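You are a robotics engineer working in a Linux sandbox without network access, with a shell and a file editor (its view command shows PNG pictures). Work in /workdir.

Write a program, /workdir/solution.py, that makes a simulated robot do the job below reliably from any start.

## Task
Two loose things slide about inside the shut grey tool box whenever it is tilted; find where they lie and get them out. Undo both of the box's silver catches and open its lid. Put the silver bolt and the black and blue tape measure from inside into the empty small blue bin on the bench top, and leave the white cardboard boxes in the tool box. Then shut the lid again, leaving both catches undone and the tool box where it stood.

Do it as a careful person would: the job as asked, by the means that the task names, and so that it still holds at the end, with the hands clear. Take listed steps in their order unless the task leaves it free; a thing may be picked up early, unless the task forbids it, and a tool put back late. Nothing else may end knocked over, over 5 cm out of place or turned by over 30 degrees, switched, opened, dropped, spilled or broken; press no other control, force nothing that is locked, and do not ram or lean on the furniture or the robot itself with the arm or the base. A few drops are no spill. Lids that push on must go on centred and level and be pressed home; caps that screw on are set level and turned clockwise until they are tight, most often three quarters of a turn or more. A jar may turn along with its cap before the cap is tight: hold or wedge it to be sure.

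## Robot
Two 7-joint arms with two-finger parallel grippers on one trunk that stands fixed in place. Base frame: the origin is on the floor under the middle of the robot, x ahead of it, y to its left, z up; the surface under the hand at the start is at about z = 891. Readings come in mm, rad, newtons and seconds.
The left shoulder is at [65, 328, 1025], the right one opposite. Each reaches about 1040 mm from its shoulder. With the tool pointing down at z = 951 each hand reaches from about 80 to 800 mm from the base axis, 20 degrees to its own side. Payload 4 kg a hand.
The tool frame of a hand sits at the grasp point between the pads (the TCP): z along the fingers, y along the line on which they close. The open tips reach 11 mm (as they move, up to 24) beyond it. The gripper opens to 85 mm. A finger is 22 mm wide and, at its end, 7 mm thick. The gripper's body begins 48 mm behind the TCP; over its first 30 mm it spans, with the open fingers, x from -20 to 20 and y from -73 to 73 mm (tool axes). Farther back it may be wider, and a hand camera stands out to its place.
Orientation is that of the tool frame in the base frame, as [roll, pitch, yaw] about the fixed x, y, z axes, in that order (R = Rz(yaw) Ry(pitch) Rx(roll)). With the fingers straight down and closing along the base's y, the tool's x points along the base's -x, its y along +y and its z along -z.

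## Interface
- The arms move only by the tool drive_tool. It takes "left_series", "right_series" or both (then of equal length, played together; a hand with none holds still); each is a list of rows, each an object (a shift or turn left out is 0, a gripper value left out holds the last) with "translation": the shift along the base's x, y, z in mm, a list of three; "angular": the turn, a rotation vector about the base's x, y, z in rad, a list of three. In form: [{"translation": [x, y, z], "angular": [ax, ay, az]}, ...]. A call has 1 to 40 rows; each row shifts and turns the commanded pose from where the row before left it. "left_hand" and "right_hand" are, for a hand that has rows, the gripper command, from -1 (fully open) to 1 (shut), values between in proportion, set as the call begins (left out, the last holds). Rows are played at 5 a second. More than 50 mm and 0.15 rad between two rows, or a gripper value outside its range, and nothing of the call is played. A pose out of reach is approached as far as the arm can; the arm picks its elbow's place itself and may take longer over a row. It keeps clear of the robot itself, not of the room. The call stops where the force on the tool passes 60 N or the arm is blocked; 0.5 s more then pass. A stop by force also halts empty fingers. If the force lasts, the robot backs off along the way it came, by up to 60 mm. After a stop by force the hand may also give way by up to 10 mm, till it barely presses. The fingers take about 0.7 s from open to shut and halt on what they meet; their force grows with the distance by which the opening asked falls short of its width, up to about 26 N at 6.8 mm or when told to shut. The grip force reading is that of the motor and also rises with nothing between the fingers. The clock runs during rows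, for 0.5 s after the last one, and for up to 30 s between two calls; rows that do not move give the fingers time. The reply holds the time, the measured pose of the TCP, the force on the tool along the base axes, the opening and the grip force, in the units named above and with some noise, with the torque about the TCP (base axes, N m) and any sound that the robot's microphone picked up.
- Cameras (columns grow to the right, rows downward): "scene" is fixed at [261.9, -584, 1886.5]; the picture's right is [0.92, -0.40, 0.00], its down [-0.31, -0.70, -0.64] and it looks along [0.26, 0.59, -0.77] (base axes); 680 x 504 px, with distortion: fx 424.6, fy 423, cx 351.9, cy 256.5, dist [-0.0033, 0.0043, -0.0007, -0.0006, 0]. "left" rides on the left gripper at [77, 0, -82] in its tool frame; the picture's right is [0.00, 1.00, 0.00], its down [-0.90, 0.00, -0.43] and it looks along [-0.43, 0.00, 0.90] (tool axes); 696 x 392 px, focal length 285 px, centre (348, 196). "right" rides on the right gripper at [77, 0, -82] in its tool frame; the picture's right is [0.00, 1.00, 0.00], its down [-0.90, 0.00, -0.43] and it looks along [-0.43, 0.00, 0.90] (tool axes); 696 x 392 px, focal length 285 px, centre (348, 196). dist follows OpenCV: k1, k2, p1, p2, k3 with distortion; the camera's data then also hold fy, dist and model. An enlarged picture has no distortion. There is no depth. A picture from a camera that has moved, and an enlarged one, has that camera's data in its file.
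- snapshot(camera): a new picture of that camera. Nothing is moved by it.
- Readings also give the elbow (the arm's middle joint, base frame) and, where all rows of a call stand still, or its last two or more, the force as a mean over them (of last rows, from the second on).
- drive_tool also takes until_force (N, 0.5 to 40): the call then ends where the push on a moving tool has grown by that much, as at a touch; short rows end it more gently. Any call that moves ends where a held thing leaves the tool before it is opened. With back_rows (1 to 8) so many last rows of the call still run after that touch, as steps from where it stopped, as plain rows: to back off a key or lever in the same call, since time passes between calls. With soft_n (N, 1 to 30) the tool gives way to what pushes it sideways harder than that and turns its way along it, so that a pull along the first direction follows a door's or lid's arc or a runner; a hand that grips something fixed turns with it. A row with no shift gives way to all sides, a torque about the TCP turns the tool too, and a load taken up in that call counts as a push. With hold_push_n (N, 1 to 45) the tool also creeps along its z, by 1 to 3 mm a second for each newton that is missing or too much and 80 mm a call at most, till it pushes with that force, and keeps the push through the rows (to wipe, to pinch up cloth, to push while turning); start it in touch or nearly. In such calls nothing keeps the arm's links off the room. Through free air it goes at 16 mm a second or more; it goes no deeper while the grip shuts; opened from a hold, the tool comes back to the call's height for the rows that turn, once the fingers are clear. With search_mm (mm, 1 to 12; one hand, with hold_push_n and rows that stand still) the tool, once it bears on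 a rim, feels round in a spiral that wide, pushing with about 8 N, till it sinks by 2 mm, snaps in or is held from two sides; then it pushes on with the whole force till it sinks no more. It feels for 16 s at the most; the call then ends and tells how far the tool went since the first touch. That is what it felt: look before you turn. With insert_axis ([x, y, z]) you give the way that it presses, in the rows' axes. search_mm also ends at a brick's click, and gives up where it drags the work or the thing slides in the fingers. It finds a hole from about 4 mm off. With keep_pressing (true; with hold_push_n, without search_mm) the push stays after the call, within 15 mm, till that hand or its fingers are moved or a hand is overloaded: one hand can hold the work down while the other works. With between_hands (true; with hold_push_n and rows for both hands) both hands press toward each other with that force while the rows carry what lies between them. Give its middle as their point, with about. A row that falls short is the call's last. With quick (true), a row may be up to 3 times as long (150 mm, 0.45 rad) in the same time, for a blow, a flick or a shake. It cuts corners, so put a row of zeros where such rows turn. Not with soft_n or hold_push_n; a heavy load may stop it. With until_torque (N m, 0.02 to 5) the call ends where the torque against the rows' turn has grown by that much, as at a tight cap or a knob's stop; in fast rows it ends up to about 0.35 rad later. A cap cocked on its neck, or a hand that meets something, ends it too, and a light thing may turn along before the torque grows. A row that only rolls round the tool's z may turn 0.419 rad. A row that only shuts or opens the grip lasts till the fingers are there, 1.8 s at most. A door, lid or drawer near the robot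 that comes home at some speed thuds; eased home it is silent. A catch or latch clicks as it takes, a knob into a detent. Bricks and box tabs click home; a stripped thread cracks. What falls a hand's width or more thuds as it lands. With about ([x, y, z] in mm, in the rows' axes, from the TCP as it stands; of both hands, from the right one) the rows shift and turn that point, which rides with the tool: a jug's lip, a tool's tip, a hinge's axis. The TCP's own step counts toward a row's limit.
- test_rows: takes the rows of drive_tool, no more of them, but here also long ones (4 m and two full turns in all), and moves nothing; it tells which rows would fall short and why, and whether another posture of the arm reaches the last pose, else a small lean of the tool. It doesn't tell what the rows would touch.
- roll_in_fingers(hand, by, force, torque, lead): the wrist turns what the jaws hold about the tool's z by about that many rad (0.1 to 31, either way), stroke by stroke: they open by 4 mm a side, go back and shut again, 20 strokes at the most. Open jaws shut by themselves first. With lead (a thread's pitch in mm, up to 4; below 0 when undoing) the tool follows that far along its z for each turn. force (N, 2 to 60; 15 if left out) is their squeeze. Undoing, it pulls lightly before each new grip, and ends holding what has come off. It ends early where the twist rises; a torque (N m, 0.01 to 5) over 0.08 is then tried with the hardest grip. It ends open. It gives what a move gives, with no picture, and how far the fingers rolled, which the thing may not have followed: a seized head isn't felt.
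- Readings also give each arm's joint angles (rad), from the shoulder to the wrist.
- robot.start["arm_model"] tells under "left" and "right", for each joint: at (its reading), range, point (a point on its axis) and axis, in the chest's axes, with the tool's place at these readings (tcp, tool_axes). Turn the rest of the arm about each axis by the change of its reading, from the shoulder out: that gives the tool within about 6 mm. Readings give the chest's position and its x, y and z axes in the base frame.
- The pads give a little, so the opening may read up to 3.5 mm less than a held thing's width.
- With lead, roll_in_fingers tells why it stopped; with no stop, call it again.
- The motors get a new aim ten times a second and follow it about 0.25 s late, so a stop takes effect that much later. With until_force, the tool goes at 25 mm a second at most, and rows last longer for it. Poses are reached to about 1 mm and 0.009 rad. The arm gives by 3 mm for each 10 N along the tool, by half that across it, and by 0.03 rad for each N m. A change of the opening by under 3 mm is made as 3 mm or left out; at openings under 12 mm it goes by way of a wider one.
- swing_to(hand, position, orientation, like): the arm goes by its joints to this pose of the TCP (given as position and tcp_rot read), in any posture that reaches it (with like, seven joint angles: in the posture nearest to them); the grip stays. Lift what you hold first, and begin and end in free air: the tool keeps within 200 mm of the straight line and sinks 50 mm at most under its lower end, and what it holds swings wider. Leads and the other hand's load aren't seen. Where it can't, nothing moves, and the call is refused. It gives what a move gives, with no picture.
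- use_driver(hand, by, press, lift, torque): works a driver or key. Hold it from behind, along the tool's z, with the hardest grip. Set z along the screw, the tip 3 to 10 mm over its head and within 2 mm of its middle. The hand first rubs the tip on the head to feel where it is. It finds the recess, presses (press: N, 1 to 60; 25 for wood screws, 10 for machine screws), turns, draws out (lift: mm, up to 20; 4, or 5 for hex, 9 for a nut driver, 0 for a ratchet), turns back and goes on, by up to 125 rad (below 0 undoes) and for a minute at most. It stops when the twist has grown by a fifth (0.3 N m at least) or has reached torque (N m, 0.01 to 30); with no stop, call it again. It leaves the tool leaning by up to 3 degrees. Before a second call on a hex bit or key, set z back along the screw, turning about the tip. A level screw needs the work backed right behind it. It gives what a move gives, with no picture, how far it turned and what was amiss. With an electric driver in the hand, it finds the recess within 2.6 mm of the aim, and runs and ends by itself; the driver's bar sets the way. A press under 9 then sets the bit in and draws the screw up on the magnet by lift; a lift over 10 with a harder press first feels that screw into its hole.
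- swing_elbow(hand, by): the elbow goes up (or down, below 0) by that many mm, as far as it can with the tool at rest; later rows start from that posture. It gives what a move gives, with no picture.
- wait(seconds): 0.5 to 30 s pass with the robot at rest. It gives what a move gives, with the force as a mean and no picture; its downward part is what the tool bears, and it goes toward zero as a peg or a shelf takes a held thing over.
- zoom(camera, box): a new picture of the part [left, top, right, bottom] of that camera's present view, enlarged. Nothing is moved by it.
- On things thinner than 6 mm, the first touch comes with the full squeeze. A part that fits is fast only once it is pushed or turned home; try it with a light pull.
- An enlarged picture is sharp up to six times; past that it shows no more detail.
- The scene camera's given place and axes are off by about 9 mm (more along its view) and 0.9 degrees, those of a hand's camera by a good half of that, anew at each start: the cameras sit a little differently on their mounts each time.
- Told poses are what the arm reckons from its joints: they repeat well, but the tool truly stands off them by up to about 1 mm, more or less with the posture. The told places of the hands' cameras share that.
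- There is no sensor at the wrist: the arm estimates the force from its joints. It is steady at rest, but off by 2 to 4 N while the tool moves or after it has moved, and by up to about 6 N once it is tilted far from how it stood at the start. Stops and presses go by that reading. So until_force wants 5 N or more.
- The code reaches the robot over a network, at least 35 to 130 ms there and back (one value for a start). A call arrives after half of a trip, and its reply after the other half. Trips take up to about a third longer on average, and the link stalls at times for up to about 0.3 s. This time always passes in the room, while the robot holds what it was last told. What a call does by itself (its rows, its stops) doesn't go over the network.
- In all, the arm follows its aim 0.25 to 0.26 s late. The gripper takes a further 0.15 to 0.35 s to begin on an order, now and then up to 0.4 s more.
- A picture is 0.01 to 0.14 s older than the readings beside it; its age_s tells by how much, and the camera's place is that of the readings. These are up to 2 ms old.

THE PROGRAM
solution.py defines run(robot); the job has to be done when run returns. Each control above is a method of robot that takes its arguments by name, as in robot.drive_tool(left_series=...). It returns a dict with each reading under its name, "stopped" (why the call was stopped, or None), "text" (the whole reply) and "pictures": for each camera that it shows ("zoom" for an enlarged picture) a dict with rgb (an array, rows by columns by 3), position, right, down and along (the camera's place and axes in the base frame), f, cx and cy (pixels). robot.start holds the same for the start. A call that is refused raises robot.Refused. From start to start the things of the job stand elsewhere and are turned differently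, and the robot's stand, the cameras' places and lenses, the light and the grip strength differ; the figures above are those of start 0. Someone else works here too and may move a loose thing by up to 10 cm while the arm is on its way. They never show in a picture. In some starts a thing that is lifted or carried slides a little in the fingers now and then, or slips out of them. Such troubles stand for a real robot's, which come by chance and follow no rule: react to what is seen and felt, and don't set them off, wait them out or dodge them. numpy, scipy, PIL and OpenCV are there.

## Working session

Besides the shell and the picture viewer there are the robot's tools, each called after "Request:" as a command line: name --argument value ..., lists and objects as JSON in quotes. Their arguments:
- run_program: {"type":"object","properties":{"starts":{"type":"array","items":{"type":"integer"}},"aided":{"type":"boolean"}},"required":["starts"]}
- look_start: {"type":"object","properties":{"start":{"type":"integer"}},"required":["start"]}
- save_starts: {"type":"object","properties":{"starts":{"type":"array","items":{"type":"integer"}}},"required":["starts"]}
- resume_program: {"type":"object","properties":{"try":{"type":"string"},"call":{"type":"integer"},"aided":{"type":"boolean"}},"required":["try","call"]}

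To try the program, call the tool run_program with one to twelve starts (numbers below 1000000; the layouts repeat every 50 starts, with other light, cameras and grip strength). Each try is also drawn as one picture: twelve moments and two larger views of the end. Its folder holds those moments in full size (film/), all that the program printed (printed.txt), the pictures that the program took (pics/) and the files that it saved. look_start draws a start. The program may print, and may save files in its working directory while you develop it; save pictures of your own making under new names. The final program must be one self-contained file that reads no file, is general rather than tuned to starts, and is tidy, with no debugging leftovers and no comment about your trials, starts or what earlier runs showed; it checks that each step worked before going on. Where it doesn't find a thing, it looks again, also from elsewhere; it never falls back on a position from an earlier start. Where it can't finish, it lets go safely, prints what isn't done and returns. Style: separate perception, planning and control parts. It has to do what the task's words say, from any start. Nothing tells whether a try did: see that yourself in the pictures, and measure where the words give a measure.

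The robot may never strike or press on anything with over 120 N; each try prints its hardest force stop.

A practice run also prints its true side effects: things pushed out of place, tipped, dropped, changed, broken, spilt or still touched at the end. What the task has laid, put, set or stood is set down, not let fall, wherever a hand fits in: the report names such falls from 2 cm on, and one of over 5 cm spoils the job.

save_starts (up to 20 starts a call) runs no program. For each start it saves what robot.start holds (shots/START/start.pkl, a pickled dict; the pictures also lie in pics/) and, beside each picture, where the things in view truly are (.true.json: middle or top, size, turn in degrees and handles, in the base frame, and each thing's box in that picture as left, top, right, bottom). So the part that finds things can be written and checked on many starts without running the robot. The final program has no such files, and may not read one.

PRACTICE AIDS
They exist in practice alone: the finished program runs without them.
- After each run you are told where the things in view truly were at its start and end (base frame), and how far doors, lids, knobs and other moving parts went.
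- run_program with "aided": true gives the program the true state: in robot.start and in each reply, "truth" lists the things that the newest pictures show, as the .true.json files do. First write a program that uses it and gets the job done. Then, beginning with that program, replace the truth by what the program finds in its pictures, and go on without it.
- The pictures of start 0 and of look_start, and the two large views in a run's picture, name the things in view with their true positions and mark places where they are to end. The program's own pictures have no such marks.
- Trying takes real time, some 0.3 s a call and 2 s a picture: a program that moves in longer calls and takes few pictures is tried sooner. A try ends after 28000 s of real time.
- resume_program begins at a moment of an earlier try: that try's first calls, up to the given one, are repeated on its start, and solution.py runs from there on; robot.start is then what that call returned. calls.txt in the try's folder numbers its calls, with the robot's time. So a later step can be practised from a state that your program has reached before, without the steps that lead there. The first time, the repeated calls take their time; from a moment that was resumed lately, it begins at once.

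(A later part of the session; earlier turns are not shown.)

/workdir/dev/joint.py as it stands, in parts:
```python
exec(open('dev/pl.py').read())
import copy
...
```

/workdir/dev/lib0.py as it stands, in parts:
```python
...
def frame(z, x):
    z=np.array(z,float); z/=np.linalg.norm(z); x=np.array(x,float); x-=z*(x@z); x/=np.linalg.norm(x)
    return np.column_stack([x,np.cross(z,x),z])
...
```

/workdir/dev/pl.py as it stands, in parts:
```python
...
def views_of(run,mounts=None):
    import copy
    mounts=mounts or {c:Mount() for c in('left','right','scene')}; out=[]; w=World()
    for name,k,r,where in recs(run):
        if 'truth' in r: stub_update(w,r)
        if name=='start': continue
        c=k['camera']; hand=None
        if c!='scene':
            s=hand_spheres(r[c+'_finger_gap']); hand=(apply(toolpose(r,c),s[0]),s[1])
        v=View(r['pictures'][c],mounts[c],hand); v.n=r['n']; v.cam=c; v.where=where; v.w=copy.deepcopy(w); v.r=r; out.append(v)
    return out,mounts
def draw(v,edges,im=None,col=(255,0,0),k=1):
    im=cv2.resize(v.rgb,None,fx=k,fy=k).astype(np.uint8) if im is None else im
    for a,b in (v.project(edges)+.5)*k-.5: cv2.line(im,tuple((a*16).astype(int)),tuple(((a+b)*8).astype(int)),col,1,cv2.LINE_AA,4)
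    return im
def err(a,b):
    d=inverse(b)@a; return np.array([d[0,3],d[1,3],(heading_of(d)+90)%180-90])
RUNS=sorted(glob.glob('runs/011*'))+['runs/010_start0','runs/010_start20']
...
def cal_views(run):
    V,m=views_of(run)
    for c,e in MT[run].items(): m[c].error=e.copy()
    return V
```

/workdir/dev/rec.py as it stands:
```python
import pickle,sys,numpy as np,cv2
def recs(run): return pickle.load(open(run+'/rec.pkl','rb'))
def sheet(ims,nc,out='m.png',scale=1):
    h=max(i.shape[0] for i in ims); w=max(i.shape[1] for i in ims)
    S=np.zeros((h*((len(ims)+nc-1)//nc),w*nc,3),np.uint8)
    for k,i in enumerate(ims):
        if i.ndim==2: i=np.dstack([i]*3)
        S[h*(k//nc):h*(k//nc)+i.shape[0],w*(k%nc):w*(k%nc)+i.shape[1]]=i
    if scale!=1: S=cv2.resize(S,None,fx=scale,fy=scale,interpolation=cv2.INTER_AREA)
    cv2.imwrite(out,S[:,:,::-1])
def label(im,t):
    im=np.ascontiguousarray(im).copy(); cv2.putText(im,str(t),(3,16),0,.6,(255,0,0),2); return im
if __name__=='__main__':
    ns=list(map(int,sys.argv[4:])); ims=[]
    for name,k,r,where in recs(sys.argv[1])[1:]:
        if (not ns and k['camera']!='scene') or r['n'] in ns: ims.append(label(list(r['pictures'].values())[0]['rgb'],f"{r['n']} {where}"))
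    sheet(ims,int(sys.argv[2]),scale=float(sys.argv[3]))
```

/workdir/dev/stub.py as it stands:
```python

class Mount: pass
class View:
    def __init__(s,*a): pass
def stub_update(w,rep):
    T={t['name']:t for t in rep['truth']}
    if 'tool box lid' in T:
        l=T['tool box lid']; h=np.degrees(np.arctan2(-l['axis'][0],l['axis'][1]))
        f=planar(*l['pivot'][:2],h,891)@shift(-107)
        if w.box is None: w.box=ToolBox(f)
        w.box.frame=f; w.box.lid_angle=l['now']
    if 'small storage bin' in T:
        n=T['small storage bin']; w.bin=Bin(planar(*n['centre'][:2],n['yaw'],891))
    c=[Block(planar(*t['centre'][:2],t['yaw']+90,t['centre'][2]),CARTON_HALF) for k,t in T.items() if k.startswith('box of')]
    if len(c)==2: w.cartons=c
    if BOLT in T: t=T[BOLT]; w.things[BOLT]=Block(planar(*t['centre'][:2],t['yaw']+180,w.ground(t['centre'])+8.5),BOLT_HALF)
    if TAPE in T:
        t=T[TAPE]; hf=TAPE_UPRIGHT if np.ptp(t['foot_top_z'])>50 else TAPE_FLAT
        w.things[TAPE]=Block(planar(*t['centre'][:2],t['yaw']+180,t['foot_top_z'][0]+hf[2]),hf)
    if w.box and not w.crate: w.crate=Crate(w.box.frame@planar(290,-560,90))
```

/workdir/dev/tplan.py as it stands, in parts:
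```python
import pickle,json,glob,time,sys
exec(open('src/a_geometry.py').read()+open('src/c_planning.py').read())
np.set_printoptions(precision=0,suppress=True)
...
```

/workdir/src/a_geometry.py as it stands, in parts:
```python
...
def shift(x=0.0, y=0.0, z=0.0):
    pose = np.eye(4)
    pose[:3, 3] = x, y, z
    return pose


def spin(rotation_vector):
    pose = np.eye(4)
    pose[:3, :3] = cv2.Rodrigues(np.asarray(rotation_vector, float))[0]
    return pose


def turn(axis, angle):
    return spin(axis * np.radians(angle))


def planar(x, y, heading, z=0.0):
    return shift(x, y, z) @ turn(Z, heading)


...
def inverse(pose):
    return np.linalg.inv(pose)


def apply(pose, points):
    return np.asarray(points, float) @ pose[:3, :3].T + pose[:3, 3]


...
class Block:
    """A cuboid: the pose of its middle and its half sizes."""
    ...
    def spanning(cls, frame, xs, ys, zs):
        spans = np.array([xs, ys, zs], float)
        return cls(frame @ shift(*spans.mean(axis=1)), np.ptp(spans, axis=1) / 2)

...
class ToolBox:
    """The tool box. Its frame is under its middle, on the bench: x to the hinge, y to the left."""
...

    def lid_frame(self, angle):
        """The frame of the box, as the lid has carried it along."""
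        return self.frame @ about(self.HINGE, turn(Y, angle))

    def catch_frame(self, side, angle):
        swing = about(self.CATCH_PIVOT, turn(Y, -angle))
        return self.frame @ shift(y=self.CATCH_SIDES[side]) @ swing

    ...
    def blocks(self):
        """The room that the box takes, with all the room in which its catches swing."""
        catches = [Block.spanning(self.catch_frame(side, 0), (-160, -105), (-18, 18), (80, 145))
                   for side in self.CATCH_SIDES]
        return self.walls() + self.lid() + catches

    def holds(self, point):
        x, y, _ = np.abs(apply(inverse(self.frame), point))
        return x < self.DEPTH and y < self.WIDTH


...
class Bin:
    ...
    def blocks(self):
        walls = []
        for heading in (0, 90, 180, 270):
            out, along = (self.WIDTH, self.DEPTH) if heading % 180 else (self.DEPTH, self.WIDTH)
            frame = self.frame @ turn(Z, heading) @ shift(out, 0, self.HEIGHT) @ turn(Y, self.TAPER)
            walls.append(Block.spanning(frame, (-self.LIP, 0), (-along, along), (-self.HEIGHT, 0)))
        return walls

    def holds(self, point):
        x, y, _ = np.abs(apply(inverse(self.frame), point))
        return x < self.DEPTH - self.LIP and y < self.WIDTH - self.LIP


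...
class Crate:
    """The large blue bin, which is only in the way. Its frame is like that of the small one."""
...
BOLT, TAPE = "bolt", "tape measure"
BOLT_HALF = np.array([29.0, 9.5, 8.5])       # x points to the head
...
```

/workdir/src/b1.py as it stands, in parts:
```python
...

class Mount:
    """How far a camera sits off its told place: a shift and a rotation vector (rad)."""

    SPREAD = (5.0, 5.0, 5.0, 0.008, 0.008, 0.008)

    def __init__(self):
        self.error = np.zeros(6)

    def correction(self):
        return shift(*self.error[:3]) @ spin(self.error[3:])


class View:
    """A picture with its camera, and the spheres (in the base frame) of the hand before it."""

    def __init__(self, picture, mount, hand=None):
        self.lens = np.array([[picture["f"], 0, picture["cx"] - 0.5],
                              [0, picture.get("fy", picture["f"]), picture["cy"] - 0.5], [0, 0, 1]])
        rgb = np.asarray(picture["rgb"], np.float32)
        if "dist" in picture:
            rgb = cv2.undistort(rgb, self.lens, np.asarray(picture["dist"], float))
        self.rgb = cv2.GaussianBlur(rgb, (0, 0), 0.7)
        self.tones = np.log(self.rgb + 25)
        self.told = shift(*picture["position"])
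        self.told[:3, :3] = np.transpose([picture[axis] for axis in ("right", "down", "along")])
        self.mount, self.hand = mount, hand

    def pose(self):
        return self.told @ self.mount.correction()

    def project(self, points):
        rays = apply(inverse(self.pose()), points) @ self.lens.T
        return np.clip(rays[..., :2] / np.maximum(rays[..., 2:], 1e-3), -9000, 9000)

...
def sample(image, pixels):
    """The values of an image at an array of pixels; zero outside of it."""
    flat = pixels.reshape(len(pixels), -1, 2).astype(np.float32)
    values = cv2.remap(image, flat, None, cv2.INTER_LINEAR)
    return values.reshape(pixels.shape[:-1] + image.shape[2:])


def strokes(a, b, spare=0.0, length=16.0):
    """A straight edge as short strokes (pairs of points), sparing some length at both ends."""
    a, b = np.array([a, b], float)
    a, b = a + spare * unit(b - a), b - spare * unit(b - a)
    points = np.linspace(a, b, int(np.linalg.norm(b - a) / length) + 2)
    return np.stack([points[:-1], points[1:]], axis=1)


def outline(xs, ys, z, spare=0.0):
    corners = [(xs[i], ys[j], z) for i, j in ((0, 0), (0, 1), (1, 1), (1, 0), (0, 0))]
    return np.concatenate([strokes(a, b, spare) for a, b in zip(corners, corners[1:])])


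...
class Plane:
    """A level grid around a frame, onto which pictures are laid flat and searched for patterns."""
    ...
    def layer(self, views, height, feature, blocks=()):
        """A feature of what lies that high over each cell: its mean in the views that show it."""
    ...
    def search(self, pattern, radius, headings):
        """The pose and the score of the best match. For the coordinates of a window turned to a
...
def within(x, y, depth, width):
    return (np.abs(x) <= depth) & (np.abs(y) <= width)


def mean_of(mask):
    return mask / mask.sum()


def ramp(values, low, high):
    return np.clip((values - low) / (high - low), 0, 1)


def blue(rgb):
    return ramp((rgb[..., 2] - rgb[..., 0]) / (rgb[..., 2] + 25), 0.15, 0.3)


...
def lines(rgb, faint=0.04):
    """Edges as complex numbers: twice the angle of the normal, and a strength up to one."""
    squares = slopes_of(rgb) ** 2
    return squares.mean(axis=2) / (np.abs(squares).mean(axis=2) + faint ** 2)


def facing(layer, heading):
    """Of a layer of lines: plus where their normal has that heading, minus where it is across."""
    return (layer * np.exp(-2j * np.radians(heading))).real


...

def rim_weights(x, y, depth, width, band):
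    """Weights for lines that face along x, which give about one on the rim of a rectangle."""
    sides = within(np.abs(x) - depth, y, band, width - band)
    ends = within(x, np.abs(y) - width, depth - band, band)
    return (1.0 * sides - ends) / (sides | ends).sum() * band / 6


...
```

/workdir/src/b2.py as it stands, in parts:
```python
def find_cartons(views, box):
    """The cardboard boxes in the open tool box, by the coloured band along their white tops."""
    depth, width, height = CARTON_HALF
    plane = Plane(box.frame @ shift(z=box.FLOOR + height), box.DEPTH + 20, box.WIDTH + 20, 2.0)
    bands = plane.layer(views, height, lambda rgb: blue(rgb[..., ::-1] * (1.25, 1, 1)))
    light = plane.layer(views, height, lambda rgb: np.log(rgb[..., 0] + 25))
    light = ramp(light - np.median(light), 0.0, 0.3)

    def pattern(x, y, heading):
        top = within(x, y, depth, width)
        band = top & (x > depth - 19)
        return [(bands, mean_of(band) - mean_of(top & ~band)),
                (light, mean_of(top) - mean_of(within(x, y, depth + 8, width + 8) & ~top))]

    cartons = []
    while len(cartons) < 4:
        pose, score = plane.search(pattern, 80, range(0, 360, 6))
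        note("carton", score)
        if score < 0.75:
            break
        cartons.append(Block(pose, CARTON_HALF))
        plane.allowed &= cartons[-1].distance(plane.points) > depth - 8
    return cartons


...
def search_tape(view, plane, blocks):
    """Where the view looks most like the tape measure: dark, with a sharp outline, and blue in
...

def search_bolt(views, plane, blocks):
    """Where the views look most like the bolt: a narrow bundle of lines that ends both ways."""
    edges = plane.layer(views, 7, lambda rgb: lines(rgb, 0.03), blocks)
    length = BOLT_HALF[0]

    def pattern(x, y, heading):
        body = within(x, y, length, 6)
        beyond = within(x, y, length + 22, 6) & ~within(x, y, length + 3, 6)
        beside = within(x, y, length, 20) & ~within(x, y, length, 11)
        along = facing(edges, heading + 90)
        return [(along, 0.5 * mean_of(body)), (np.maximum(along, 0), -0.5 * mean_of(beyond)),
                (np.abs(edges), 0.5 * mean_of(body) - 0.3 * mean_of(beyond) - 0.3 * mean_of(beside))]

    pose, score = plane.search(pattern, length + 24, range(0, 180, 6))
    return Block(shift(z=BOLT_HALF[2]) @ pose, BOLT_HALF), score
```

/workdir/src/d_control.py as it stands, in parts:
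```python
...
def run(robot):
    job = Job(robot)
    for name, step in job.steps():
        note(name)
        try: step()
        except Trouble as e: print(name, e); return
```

View /workdir/m.png

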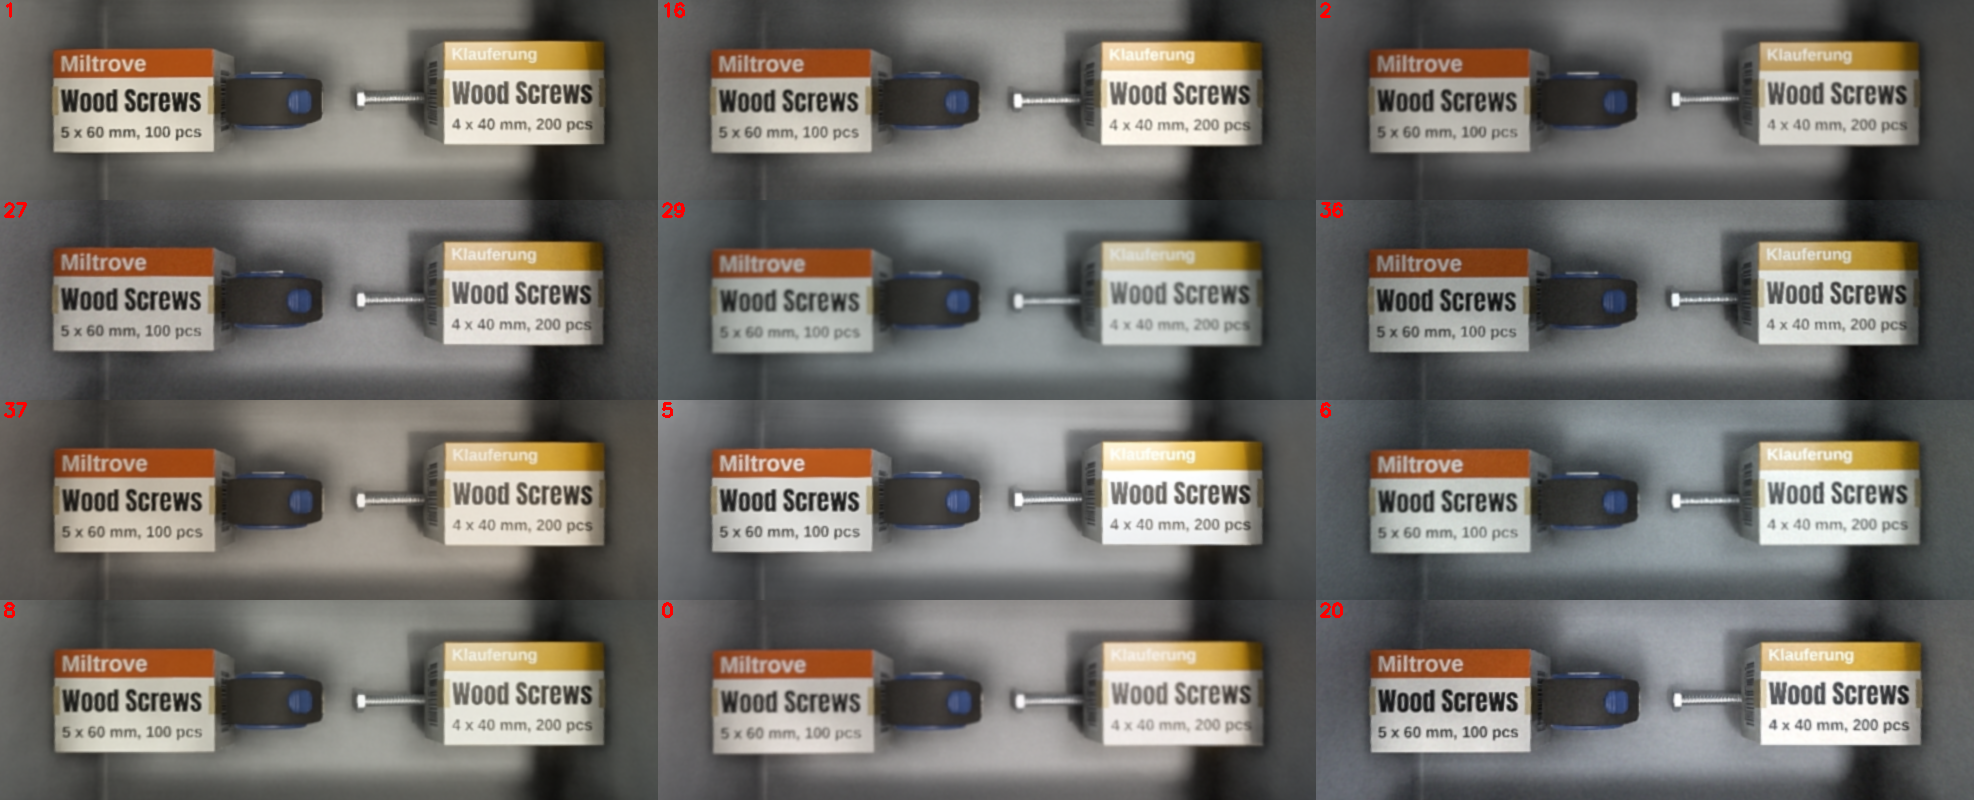

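```bash
cd /workdir && python3 - <<'E'
s=open('src/b1.py').read()
a=s.index('class Mount'); b=s.index('class View')
s=s[:a]+'''class Camera:
    """What is particular to one camera: the gains that take out its colour cast, and how far it
    sits off its told place, as a shift and a rotation vector (rad)."""

    SPREAD = (5.0, 5.0, 5.0, 0.008, 0.008, 0.008)

    def __init__(self, picture):
        colours = np.float32(picture["rgb"]).reshape(-1, 3) + 1
        tints = colours / colours.mean(axis=1, keepdims=True)
        greys = tints[(np.ptp(tints, axis=1) < 0.35) & (np.abs(colours[:, 1] - 140) < 90)]
        self.gains = 1 / np.median(greys, axis=0) if len(greys) else np.ones(3, np.float32)
        self.error = np.zeros(6)

    def correction(self):
        return shift(*self.error[:3]) @ spin(self.error[3:])


'''+s[b:]
s=s.replace('''        rgb = np.asarray(picture["rgb"], np.float32)
''','''        rgb = np.float32(picture["rgb"]) * camera.gains
''').replace('mount','camera')
open('src/b1.py','w').write(s)
s=open('src/b2.py').read().replace("blue(rgb[..., ::-1] * (1.25, 1, 1))","blue(rgb[..., ::-1])"); open('src/b2.py','w').write(s)
s=open('dev/pl.py').read().replace("mounts or {c:Mount() for c in('left','right','scene')}","None").replace("if name=='start': continue","if name=='start': mounts={c:Camera(p) for c,p in r['pictures'].items()}; continue"); open('dev/pl.py','w').write(s)
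E
cat > dev/tthings.py <<'E'
exec(open('dev/pl.py').read())
cv2.setNumThreads(1)
N=[]; note=lambda *a:N.append(a[1])
names=[TAPE,BOLT] if len(sys.argv)<2 else [dict(t=TAPE,b=BOLT)[sys.argv[1]]]
def one(run):
    S=[]; bad=[]
    for v in cal_views(run):
        w=v.w
        if v.cam=='scene' or 'bring/look_at' not in v.where or not w.things or w.box.lid_angle<90: continue
        T=v.pose(); d=T[:3,:3]@[0,-.2,1]; tg=T[:3,3]+d*(895-T[2,3])/d[2]
        if np.linalg.norm(tg[:2]-w.box.frame[:2,3])<160:
            kind='box'; C=w.cartons; mk=lambda s:Plane(w.box.frame@shift(z=4),130,230,s); ok=lambda P:within(*apply(inverse(w.box.frame),P.points).transpose(2,0,1)[:2],95,190)
        elif w.bin.holds(tg): kind='bin'; C=[]; mk=lambda s:Plane(w.bin.frame@shift(z=4),120,170,s); ok=lambda P:within(*apply(inverse(w.bin.frame),P.points).transpose(2,0,1)[:2],70,120)
        else: kind='bench'; C=w.box.blocks()+w.bin.blocks()+[Block.spanning(w.box.frame,(-105,105),(-200,200),(0,127))]; mk=lambda s:Plane(w.box.frame@shift(-210,-150),120,220,s); ok=lambda P:within(*apply(inverse(P.frame),P.points).transpose(2,0,1)[:2],90,190)
        for name in names:
            t=w.things[name]; P=mk(2 if name==TAPE else 1.25); P.allowed=ok(P); dist=np.linalg.norm(P.points[...,:2]-t.pose[:2,3],axis=2)
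            fn=(lambda:search_tape(v,P,C)) if name==TAPE else (lambda:search_bolt([v],P,C+[w.things[TAPE]]))
            pic=lambda b,s,tag:label(draw(v,apply(b.pose,outline(*(b.half[:2,None]*[-1,1]),0))),f'{run[14:]} {v.n} {name} {s:.2f} {tag}')
            if dist[P.allowed].min()<5:
                t0=time.time(); b,s=fn(); e=err(b.pose,t.pose); S.append(((name,kind+' true'),[s,*e,b.half[2],time.time()-t0]))
                bad.append((name,0,s-(np.abs(e).max()>9),pic(b,s,'T')))
            P.allowed&=dist>60; b,s=fn(); S.append(((name,kind+' false'),[s])); bad.append((name,1,-s,pic(b,s,'F')))
    return S,bad
import multiprocessing as mp
S={};bad=[]
for s,b in mp.Pool(2).map(one,RUNS,1):
    bad+=b
    for k,x in s: S.setdefault(k,[]).append(x)
for k in sorted(S): a=np.array(S[k]); print(k,len(a),'min',a.min(0),'med',np.median(a,0),'max',a.max(0))
ims=[]
for n in names:
    for f in(0,1): ims+=[b[3] for b in sorted([b for b in bad if b[:2]==(n,f)],key=lambda b:b[2])[:4]]
sheet(ims,4,scale=.65)
E
export OMP_NUM_THREADS=1 OPENBLAS_NUM_THREADS=1; time python3 dev/tthings.py
```

```text
('bolt', 'bench false') 11 min [0.34] med [0.38] max [0.49]
('bolt', 'bench true') 4 min [ 0.6  -0.36 -2.23  1.    8.5   0.31] med [ 0.63  0.44 -1.44  2.    8.5   0.32] max [0.64 1.29 0.25 3.   8.5  0.34]
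('bolt', 'bin false') 23 min [0.24] med [0.3] max [0.5]
('bolt', 'bin true') 23 min [  0.49 -11.15  -3.53 -10.     8.5    0.25] med [ 0.56 -0.78 -1.05  1.    8.5   0.27] max [ 0.66  0.93  0.28 10.    8.5   0.29]
('bolt', 'box false') 54 min [0.33] med [0.45] max [0.54]
('bolt', 'box true') 30 min [   0.45 -117.5    -5.    -15.      8.5     0.32] med [ 0.51  7.5  -0.32  0.    8.5   0.34] max [ 0.57 10.2  73.75 84.    8.5   0.39]
('tape measure', 'bench false') 11 min [0.41] med [0.49] max [0.59]
('tape measure', 'bench true') 7 min [ 1.64  0.73 -1.   -2.   33.5   0.41] med [ 1.85  1.    0.   -2.   33.5   0.43] max [ 1.88  1.    1.    2.   33.5   0.7 ]
('tape measure', 'bin false') 23 min [0.52] med [0.6] max [0.78]
('tape measure', 'bin true') 11 min [ 1.82 -3.74 -2.14 -2.   33.5   0.36] med [ 2.09 -0.28  0.53  1.   33.5   0.38] max [ 2.15  1.99  1.77  5.   33.5   0.52]
('tape measure', 'box false') 54 min [0.52] med [0.8] max [0.94]
('tape measure', 'box true') 54 min [  0.93 -14.   -10.48 -42.    33.5    0.42] med [ 1.54  0.    1.    2.   33.5   0.47] max [ 1.68  3.    2.    2.41 33.5   0.66]
real	1m9.542s
user	2m2.218s
sys	0m1.306s
```

View /workdir/m.png

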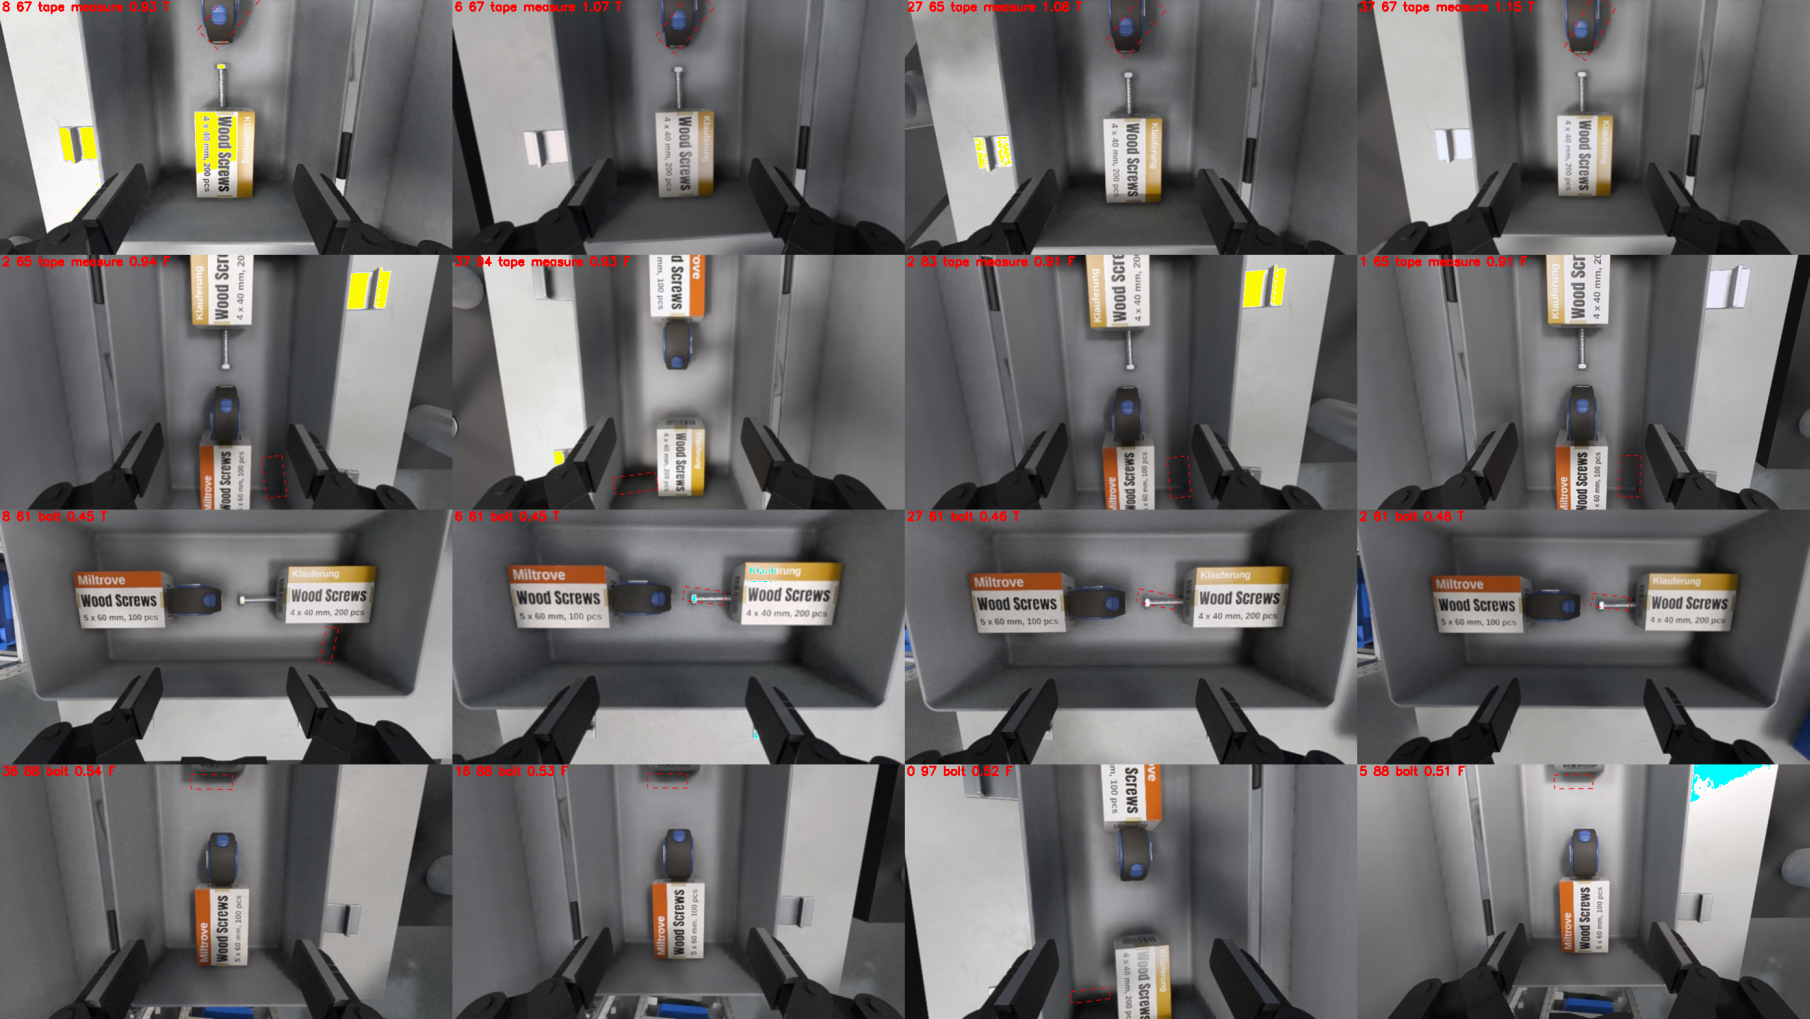

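```bash
cd /workdir && sed -i 's/fx=k,fy=k).astype/fx=k,fy=k).clip(0,255).astype/' dev/pl.py && cat > /tmp/t9.py <<'E'
exec(open('dev/pl.py').read())
ims=[]
for run in ('runs/011_start29','runs/010_start20','runs/011_start8','runs/011_start2','runs/011_start1'):
    for v in cal_views(run):
        if v.cam=='scene' or 'bring' not in v.where: continue
        t=[t for t in v.r['truth'] if t['name']=='bolt']
        if not t or t[0]['centre'][2]>915 or v.told[2,3]<1050: continue
        P=Plane(v.w.things[BOLT].pose@turn(Z,90),30,50,1.); a=sample(v.rgb,v.project(P.points))
        if a.min()==0: continue
        g=np.log(a[...,0]+25); r=g-ndimage.median_filter(g,25)
        ims.append(label(cv2.resize(np.vstack([a.clip(0,255),np.dstack([(128+r*300).clip(0,255)]*3)]).astype(np.uint8),None,fx=1.9,fy=1.9),f'{run[14:]}/{v.n}'))
sheet(ims,10)
E
python3 /tmp/t9.py
```

```text
(no output)
```

View /workdir/m.png

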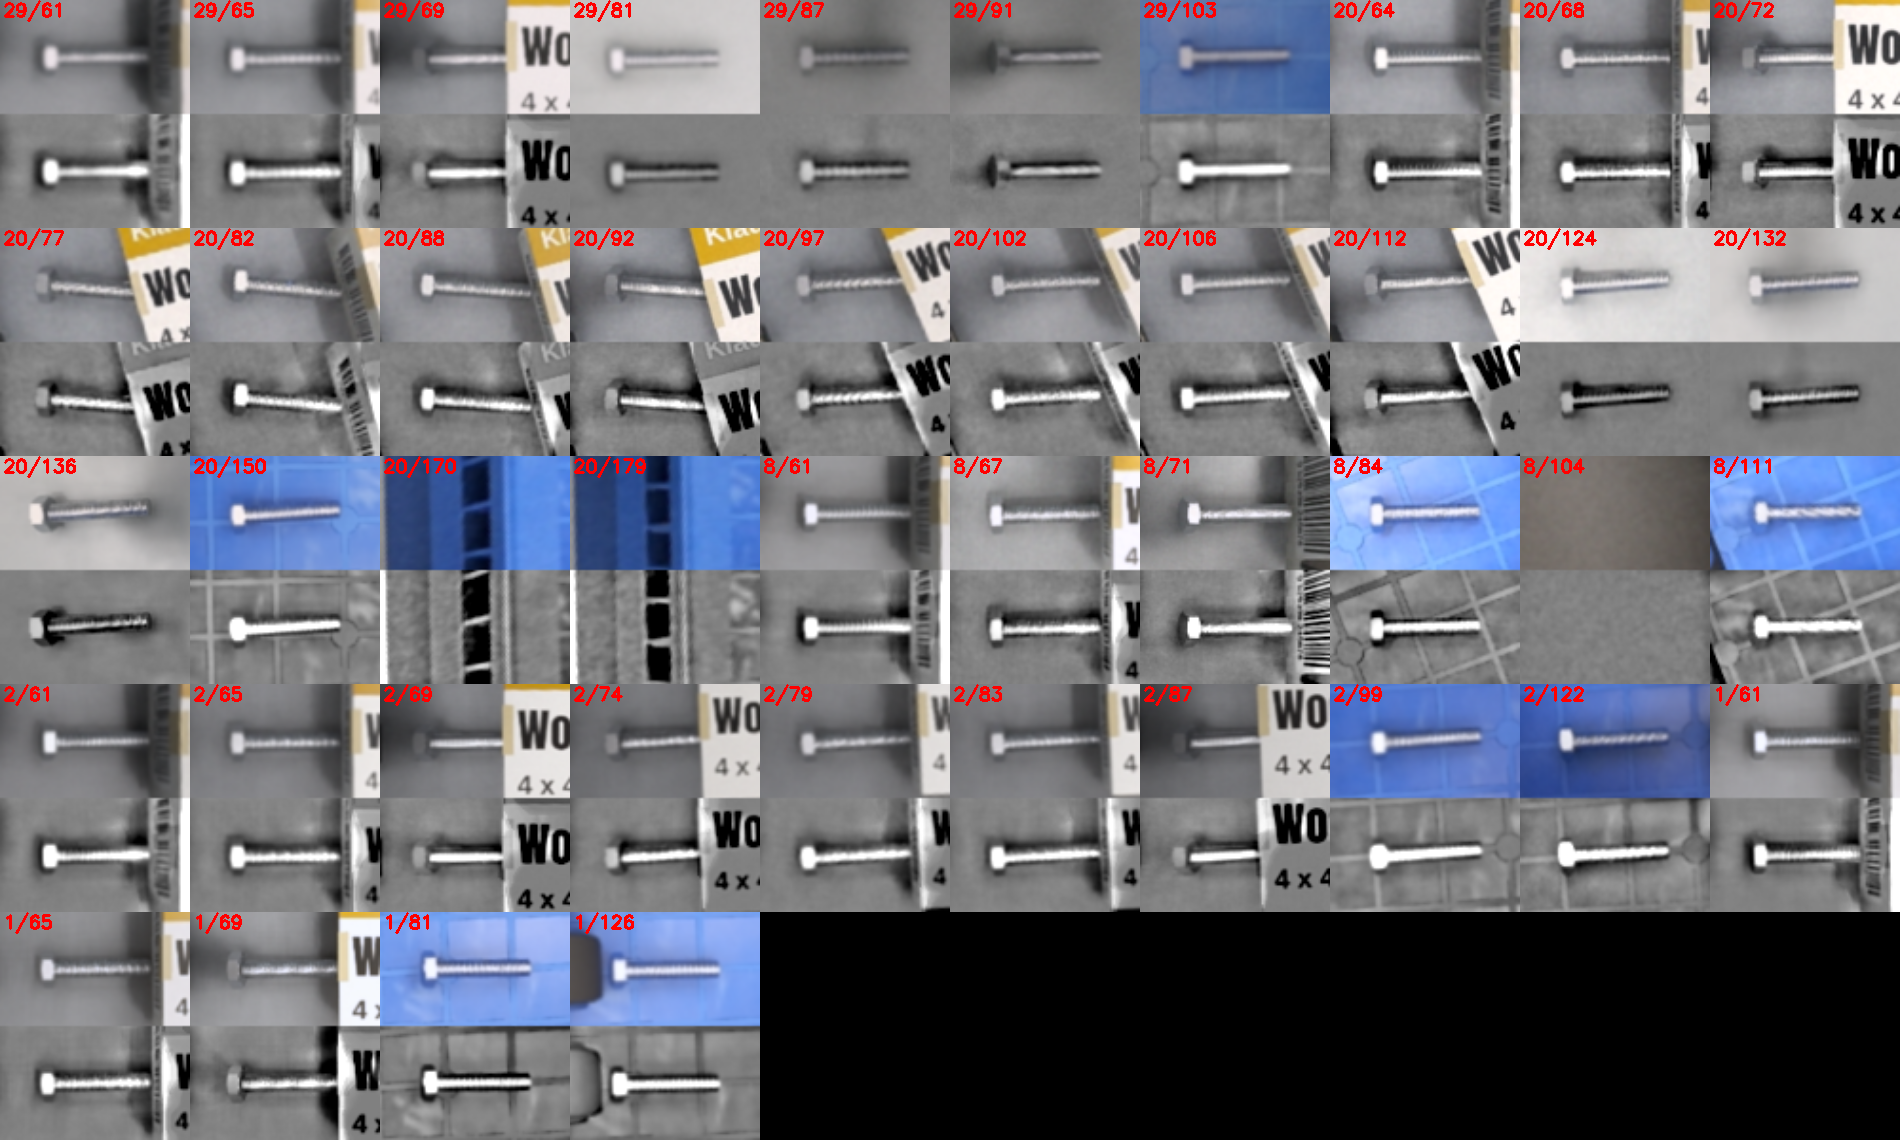

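```bash
cd /workdir && python3 - <<'E'
s=open('src/b2.py').read()
a=s.index('def search_bolt')
s=s[:a]+'''def fine_detail(rgb):
    """How much lighter or darker than its surroundings each cell is, for narrow things only."""
    tone = np.uint8(np.clip(100 * np.log(rgb[..., 0] / 25 + 1), 0, 255))
    return np.tanh((np.float32(tone) - cv2.medianBlur(tone, 21)) / 20)


def search_bolt(view, plane, blocks):
    """Where the view looks most like the bolt: a gleam between darker flanks, of its length."""
    detail = plane.layer([view], 7, fine_detail, blocks)
    marked = plane.layer([view], 7, lambda rgb: ramp(np.abs(fine_detail(rgb)), 0.15, 0.7) - 0.2, blocks)
    length = BOLT_HALF[0]

    def pattern(x, y, _):
        gleam, body = within(x, y, length - 1, 2.5), within(x, y, length, 6.5)
        beyond = within(x, y, length + 22, 6.5) & ~within(x, y, length + 3, 6.5)
        beside = within(x, y, length, 22) & ~within(x, y, length, 12)
        return [(detail, 0.5 * (mean_of(gleam) - mean_of(body & ~within(x, y, length, 3.5)))),
                (marked, mean_of(body) - 0.7 * mean_of(beyond) - 0.7 * mean_of(beside))]

    pose, score = plane.search(pattern, length + 24, range(0, 180, 4))
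    return Block(shift(z=BOLT_HALF[2]) @ pose, BOLT_HALF), score
'''
open('src/b2.py','w').write(s)
E
sed -i 's/search_bolt(\[v\]/search_bolt(v/' dev/tthings.py
export OMP_NUM_THREADS=1 OPENBLAS_NUM_THREADS=1; time python3 dev/tthings.py b
```

```text
('bolt', 'bench false') 11 min [0.34] med [0.4] max [0.57]
('bolt', 'bench true') 4 min [ 0.9   0.88 -1.4  -1.    8.5   0.28] med [ 1.08  1.69 -1.18  3.    8.5   0.3 ] max [1.13 2.52 0.29 7.   8.5  0.31]
('bolt', 'bin false') 23 min [0.41] med [0.47] max [0.65]
('bolt', 'bin true') 23 min [ 1.12 -9.9  -2.21 -1.    8.5   0.24] med [ 1.32  0.53 -0.93  2.    8.5   0.26] max [1.47 3.39 0.31 6.   8.5  0.28]
('bolt', 'box false') 54 min [0.41] med [0.53] max [0.66]
('bolt', 'box true') 30 min [ 1.03  2.27 -2.28 -7.    8.5   0.32] med [1.15 3.75 0.   2.   8.5  0.34] max [1.28 6.33 1.25 4.   8.5  0.37]
real	0m28.104s
user	0m50.002s
sys	0m0.989s
```

View /workdir/m.png

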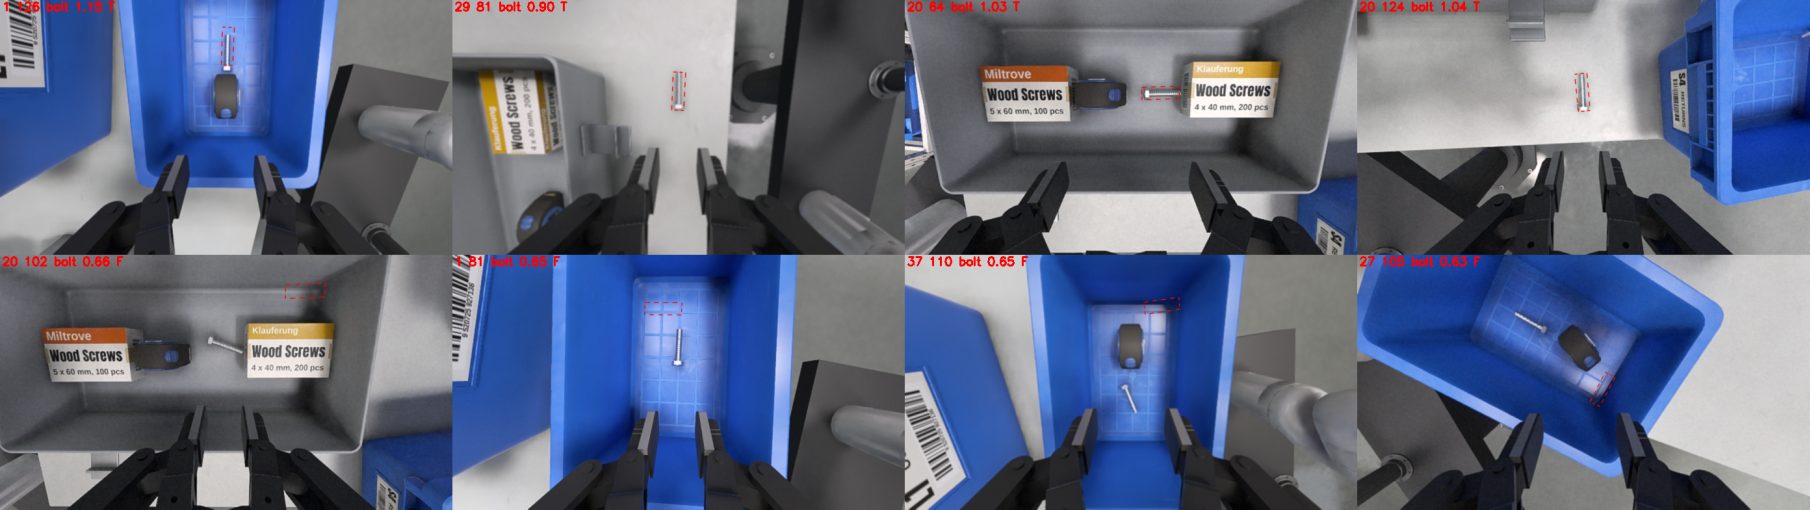

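```bash
cd /workdir && python3 - <<'E'
s=open('src/b1.py').read()
a=s.index('def rim_weights')
s=s[:a]+'''def rim_weights(x, y, depth, width):
    """Weights for lines that face along x, which give one on the rim of a rectangle."""
    sides = ramp(np.abs(np.abs(x) - depth), 7, 0) * (np.abs(y) < width - 10)
    ends = ramp(np.abs(np.abs(y) - width), 7, 0) * (np.abs(x) < depth - 10)
    return (mean_of(sides) - mean_of(ends)) / 2


def search_box(views, plane, lid_angle=0.0):
    """Where the views look most like the tool box: its outline, and, if it is shut, its plain
    grey top with the black handle. Its front is the side toward the robot."""
    is_shut = lid_angle < 10
    edges, blues = (plane.layer(views, ToolBox.TOP if is_shut else ToolBox.RIM, feature)
                    for feature in (lines, blue))
    dark = plane.layer(views, np.mean(ToolBox.HANDLE[2]), darkness)

    def pattern(x, y, heading):
        top = within(x, y, ToolBox.DEPTH - 15, ToolBox.WIDTH - 15) & ~within(x, y, 45, 105)
        return [(facing(edges, heading), rim_weights(x, y, ToolBox.DEPTH, ToolBox.WIDTH)),
                (dark * is_shut, 0.5 * mean_of(within(x, y, 10, 70))),
                (blues + np.abs(edges) * is_shut, -mean_of(top))]

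    frame, _ = plane.search(pattern, 240, range(0, 180, 3))
    return ToolBox(frame @ turn(Z, 180 * (frame[:2, 0] @ frame[:2, 3] < 0)), lid_angle)


def search_bin(views, plane, kind):
    """Where the views look most like the open top of a blue bin of that kind."""
    edges, blues = (plane.layer(views, kind.HEIGHT, feature) for feature in (lines, blue))
    borders = plane.layer(views, kind.HEIGHT, lambda rgb: lines(60 * blue(rgb)[..., None]))
    depth, width = kind.DEPTH, kind.WIDTH

    def pattern(x, y, heading):
        top = within(x, y, depth, width)
        return [(facing(edges + borders, heading), 0.5 * rim_weights(x, y, depth, width)),
                (facing(edges, heading), 0.5 * rim_weights(x, y, depth - kind.LIP, width - kind.LIP)),
                (blues, mean_of(top) - 0.5 * mean_of(within(x, y, depth + 30, width + 30) & ~top))]

    return kind(plane.search(pattern, np.hypot(depth, width) + 45, range(0, 180, 3))[0])


def edges_of(part):
    """The straight edges by which the tool box or a bin is told in a picture."""
    if not isinstance(part, ToolBox):
        return apply(part.frame, np.concatenate([
            outline(part.DEPTH - inset, part.WIDTH - inset, part.HEIGHT - 0.7, 1.5 * part.LIP)
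            for inset in (0.3, part.LIP)]))
    lid = outline(part.DEPTH - 1, part.WIDTH, part.TOP, 4)
    if part.is_shut():
        return apply(part.lid_frame(part.lid_angle), lid)
    corners = [strokes((-part.DEPTH, y, part.RIM), (-part.DEPTH, y, part.TOP), 3, 8)
               for y in (-part.WIDTH, part.WIDTH)]
    lid = np.concatenate([lid[lid[:, :, 0].max(axis=1) < 2 - part.DEPTH], *corners,
                          outline(part.DEPTH - 1, part.WIDTH - 1, part.HINGE[2], 4)])
    rim = outline(part.DEPTH - 1.5, part.WIDTH - 1.5, part.RIM, 15)
    return np.concatenate([apply(part.lid_frame(part.lid_angle), lid), apply(part.frame, rim)])
'''
s=s.replace('''def outline(xs, ys, z, spare=0.0):
    corners = [(xs[i], ys[j], z) for i, j in ((0, 0), (0, 1), (1, 1), (1, 0), (0, 0))]''','''def outline(depth, width, z, spare):
    corners = [(s * depth, t * width, z) for s, t in ((-1, -1), (-1, 1), (1, 1), (1, -1), (-1, -1))]''')
open('src/b1.py','w').write(s)
s=open('src/a_geometry.py').read().replace('''    def lid_frame(self''','''    def is_shut(self):
        return self.lid_angle < 8

    def lid_frame(self'''); open('src/a_geometry.py','w').write(s)
E
sed -i 's/outline(\*(b.half\[:2,None\]\*\[-1,1\]),0)/outline(*b.half[:2],0,0)/' dev/tthings.py
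cat > /tmp/t10.py <<'E'
exec(open('dev/pl.py').read())
ims=[]
for v in cal_views('runs/011_start1'):
    if v.n in(31,45,54,57,61,7):
        b=v.w.box; E=[edges_of(b),edges_of(v.w.bin),edges_of(Crate(b.frame@planar(280,-560,90)))]
        for s in b.CATCH_SIDES: E.append(apply(b.catch_frame(s,80)@shift(-118.5,0,117)@turn(Y,90),outline(28,18,0,1)))
        ims.append(draw(v,np.concatenate(E),k=1.4))
sheet(ims,2)
E
python3 /tmp/t10.py
```

```text
(no output)
```

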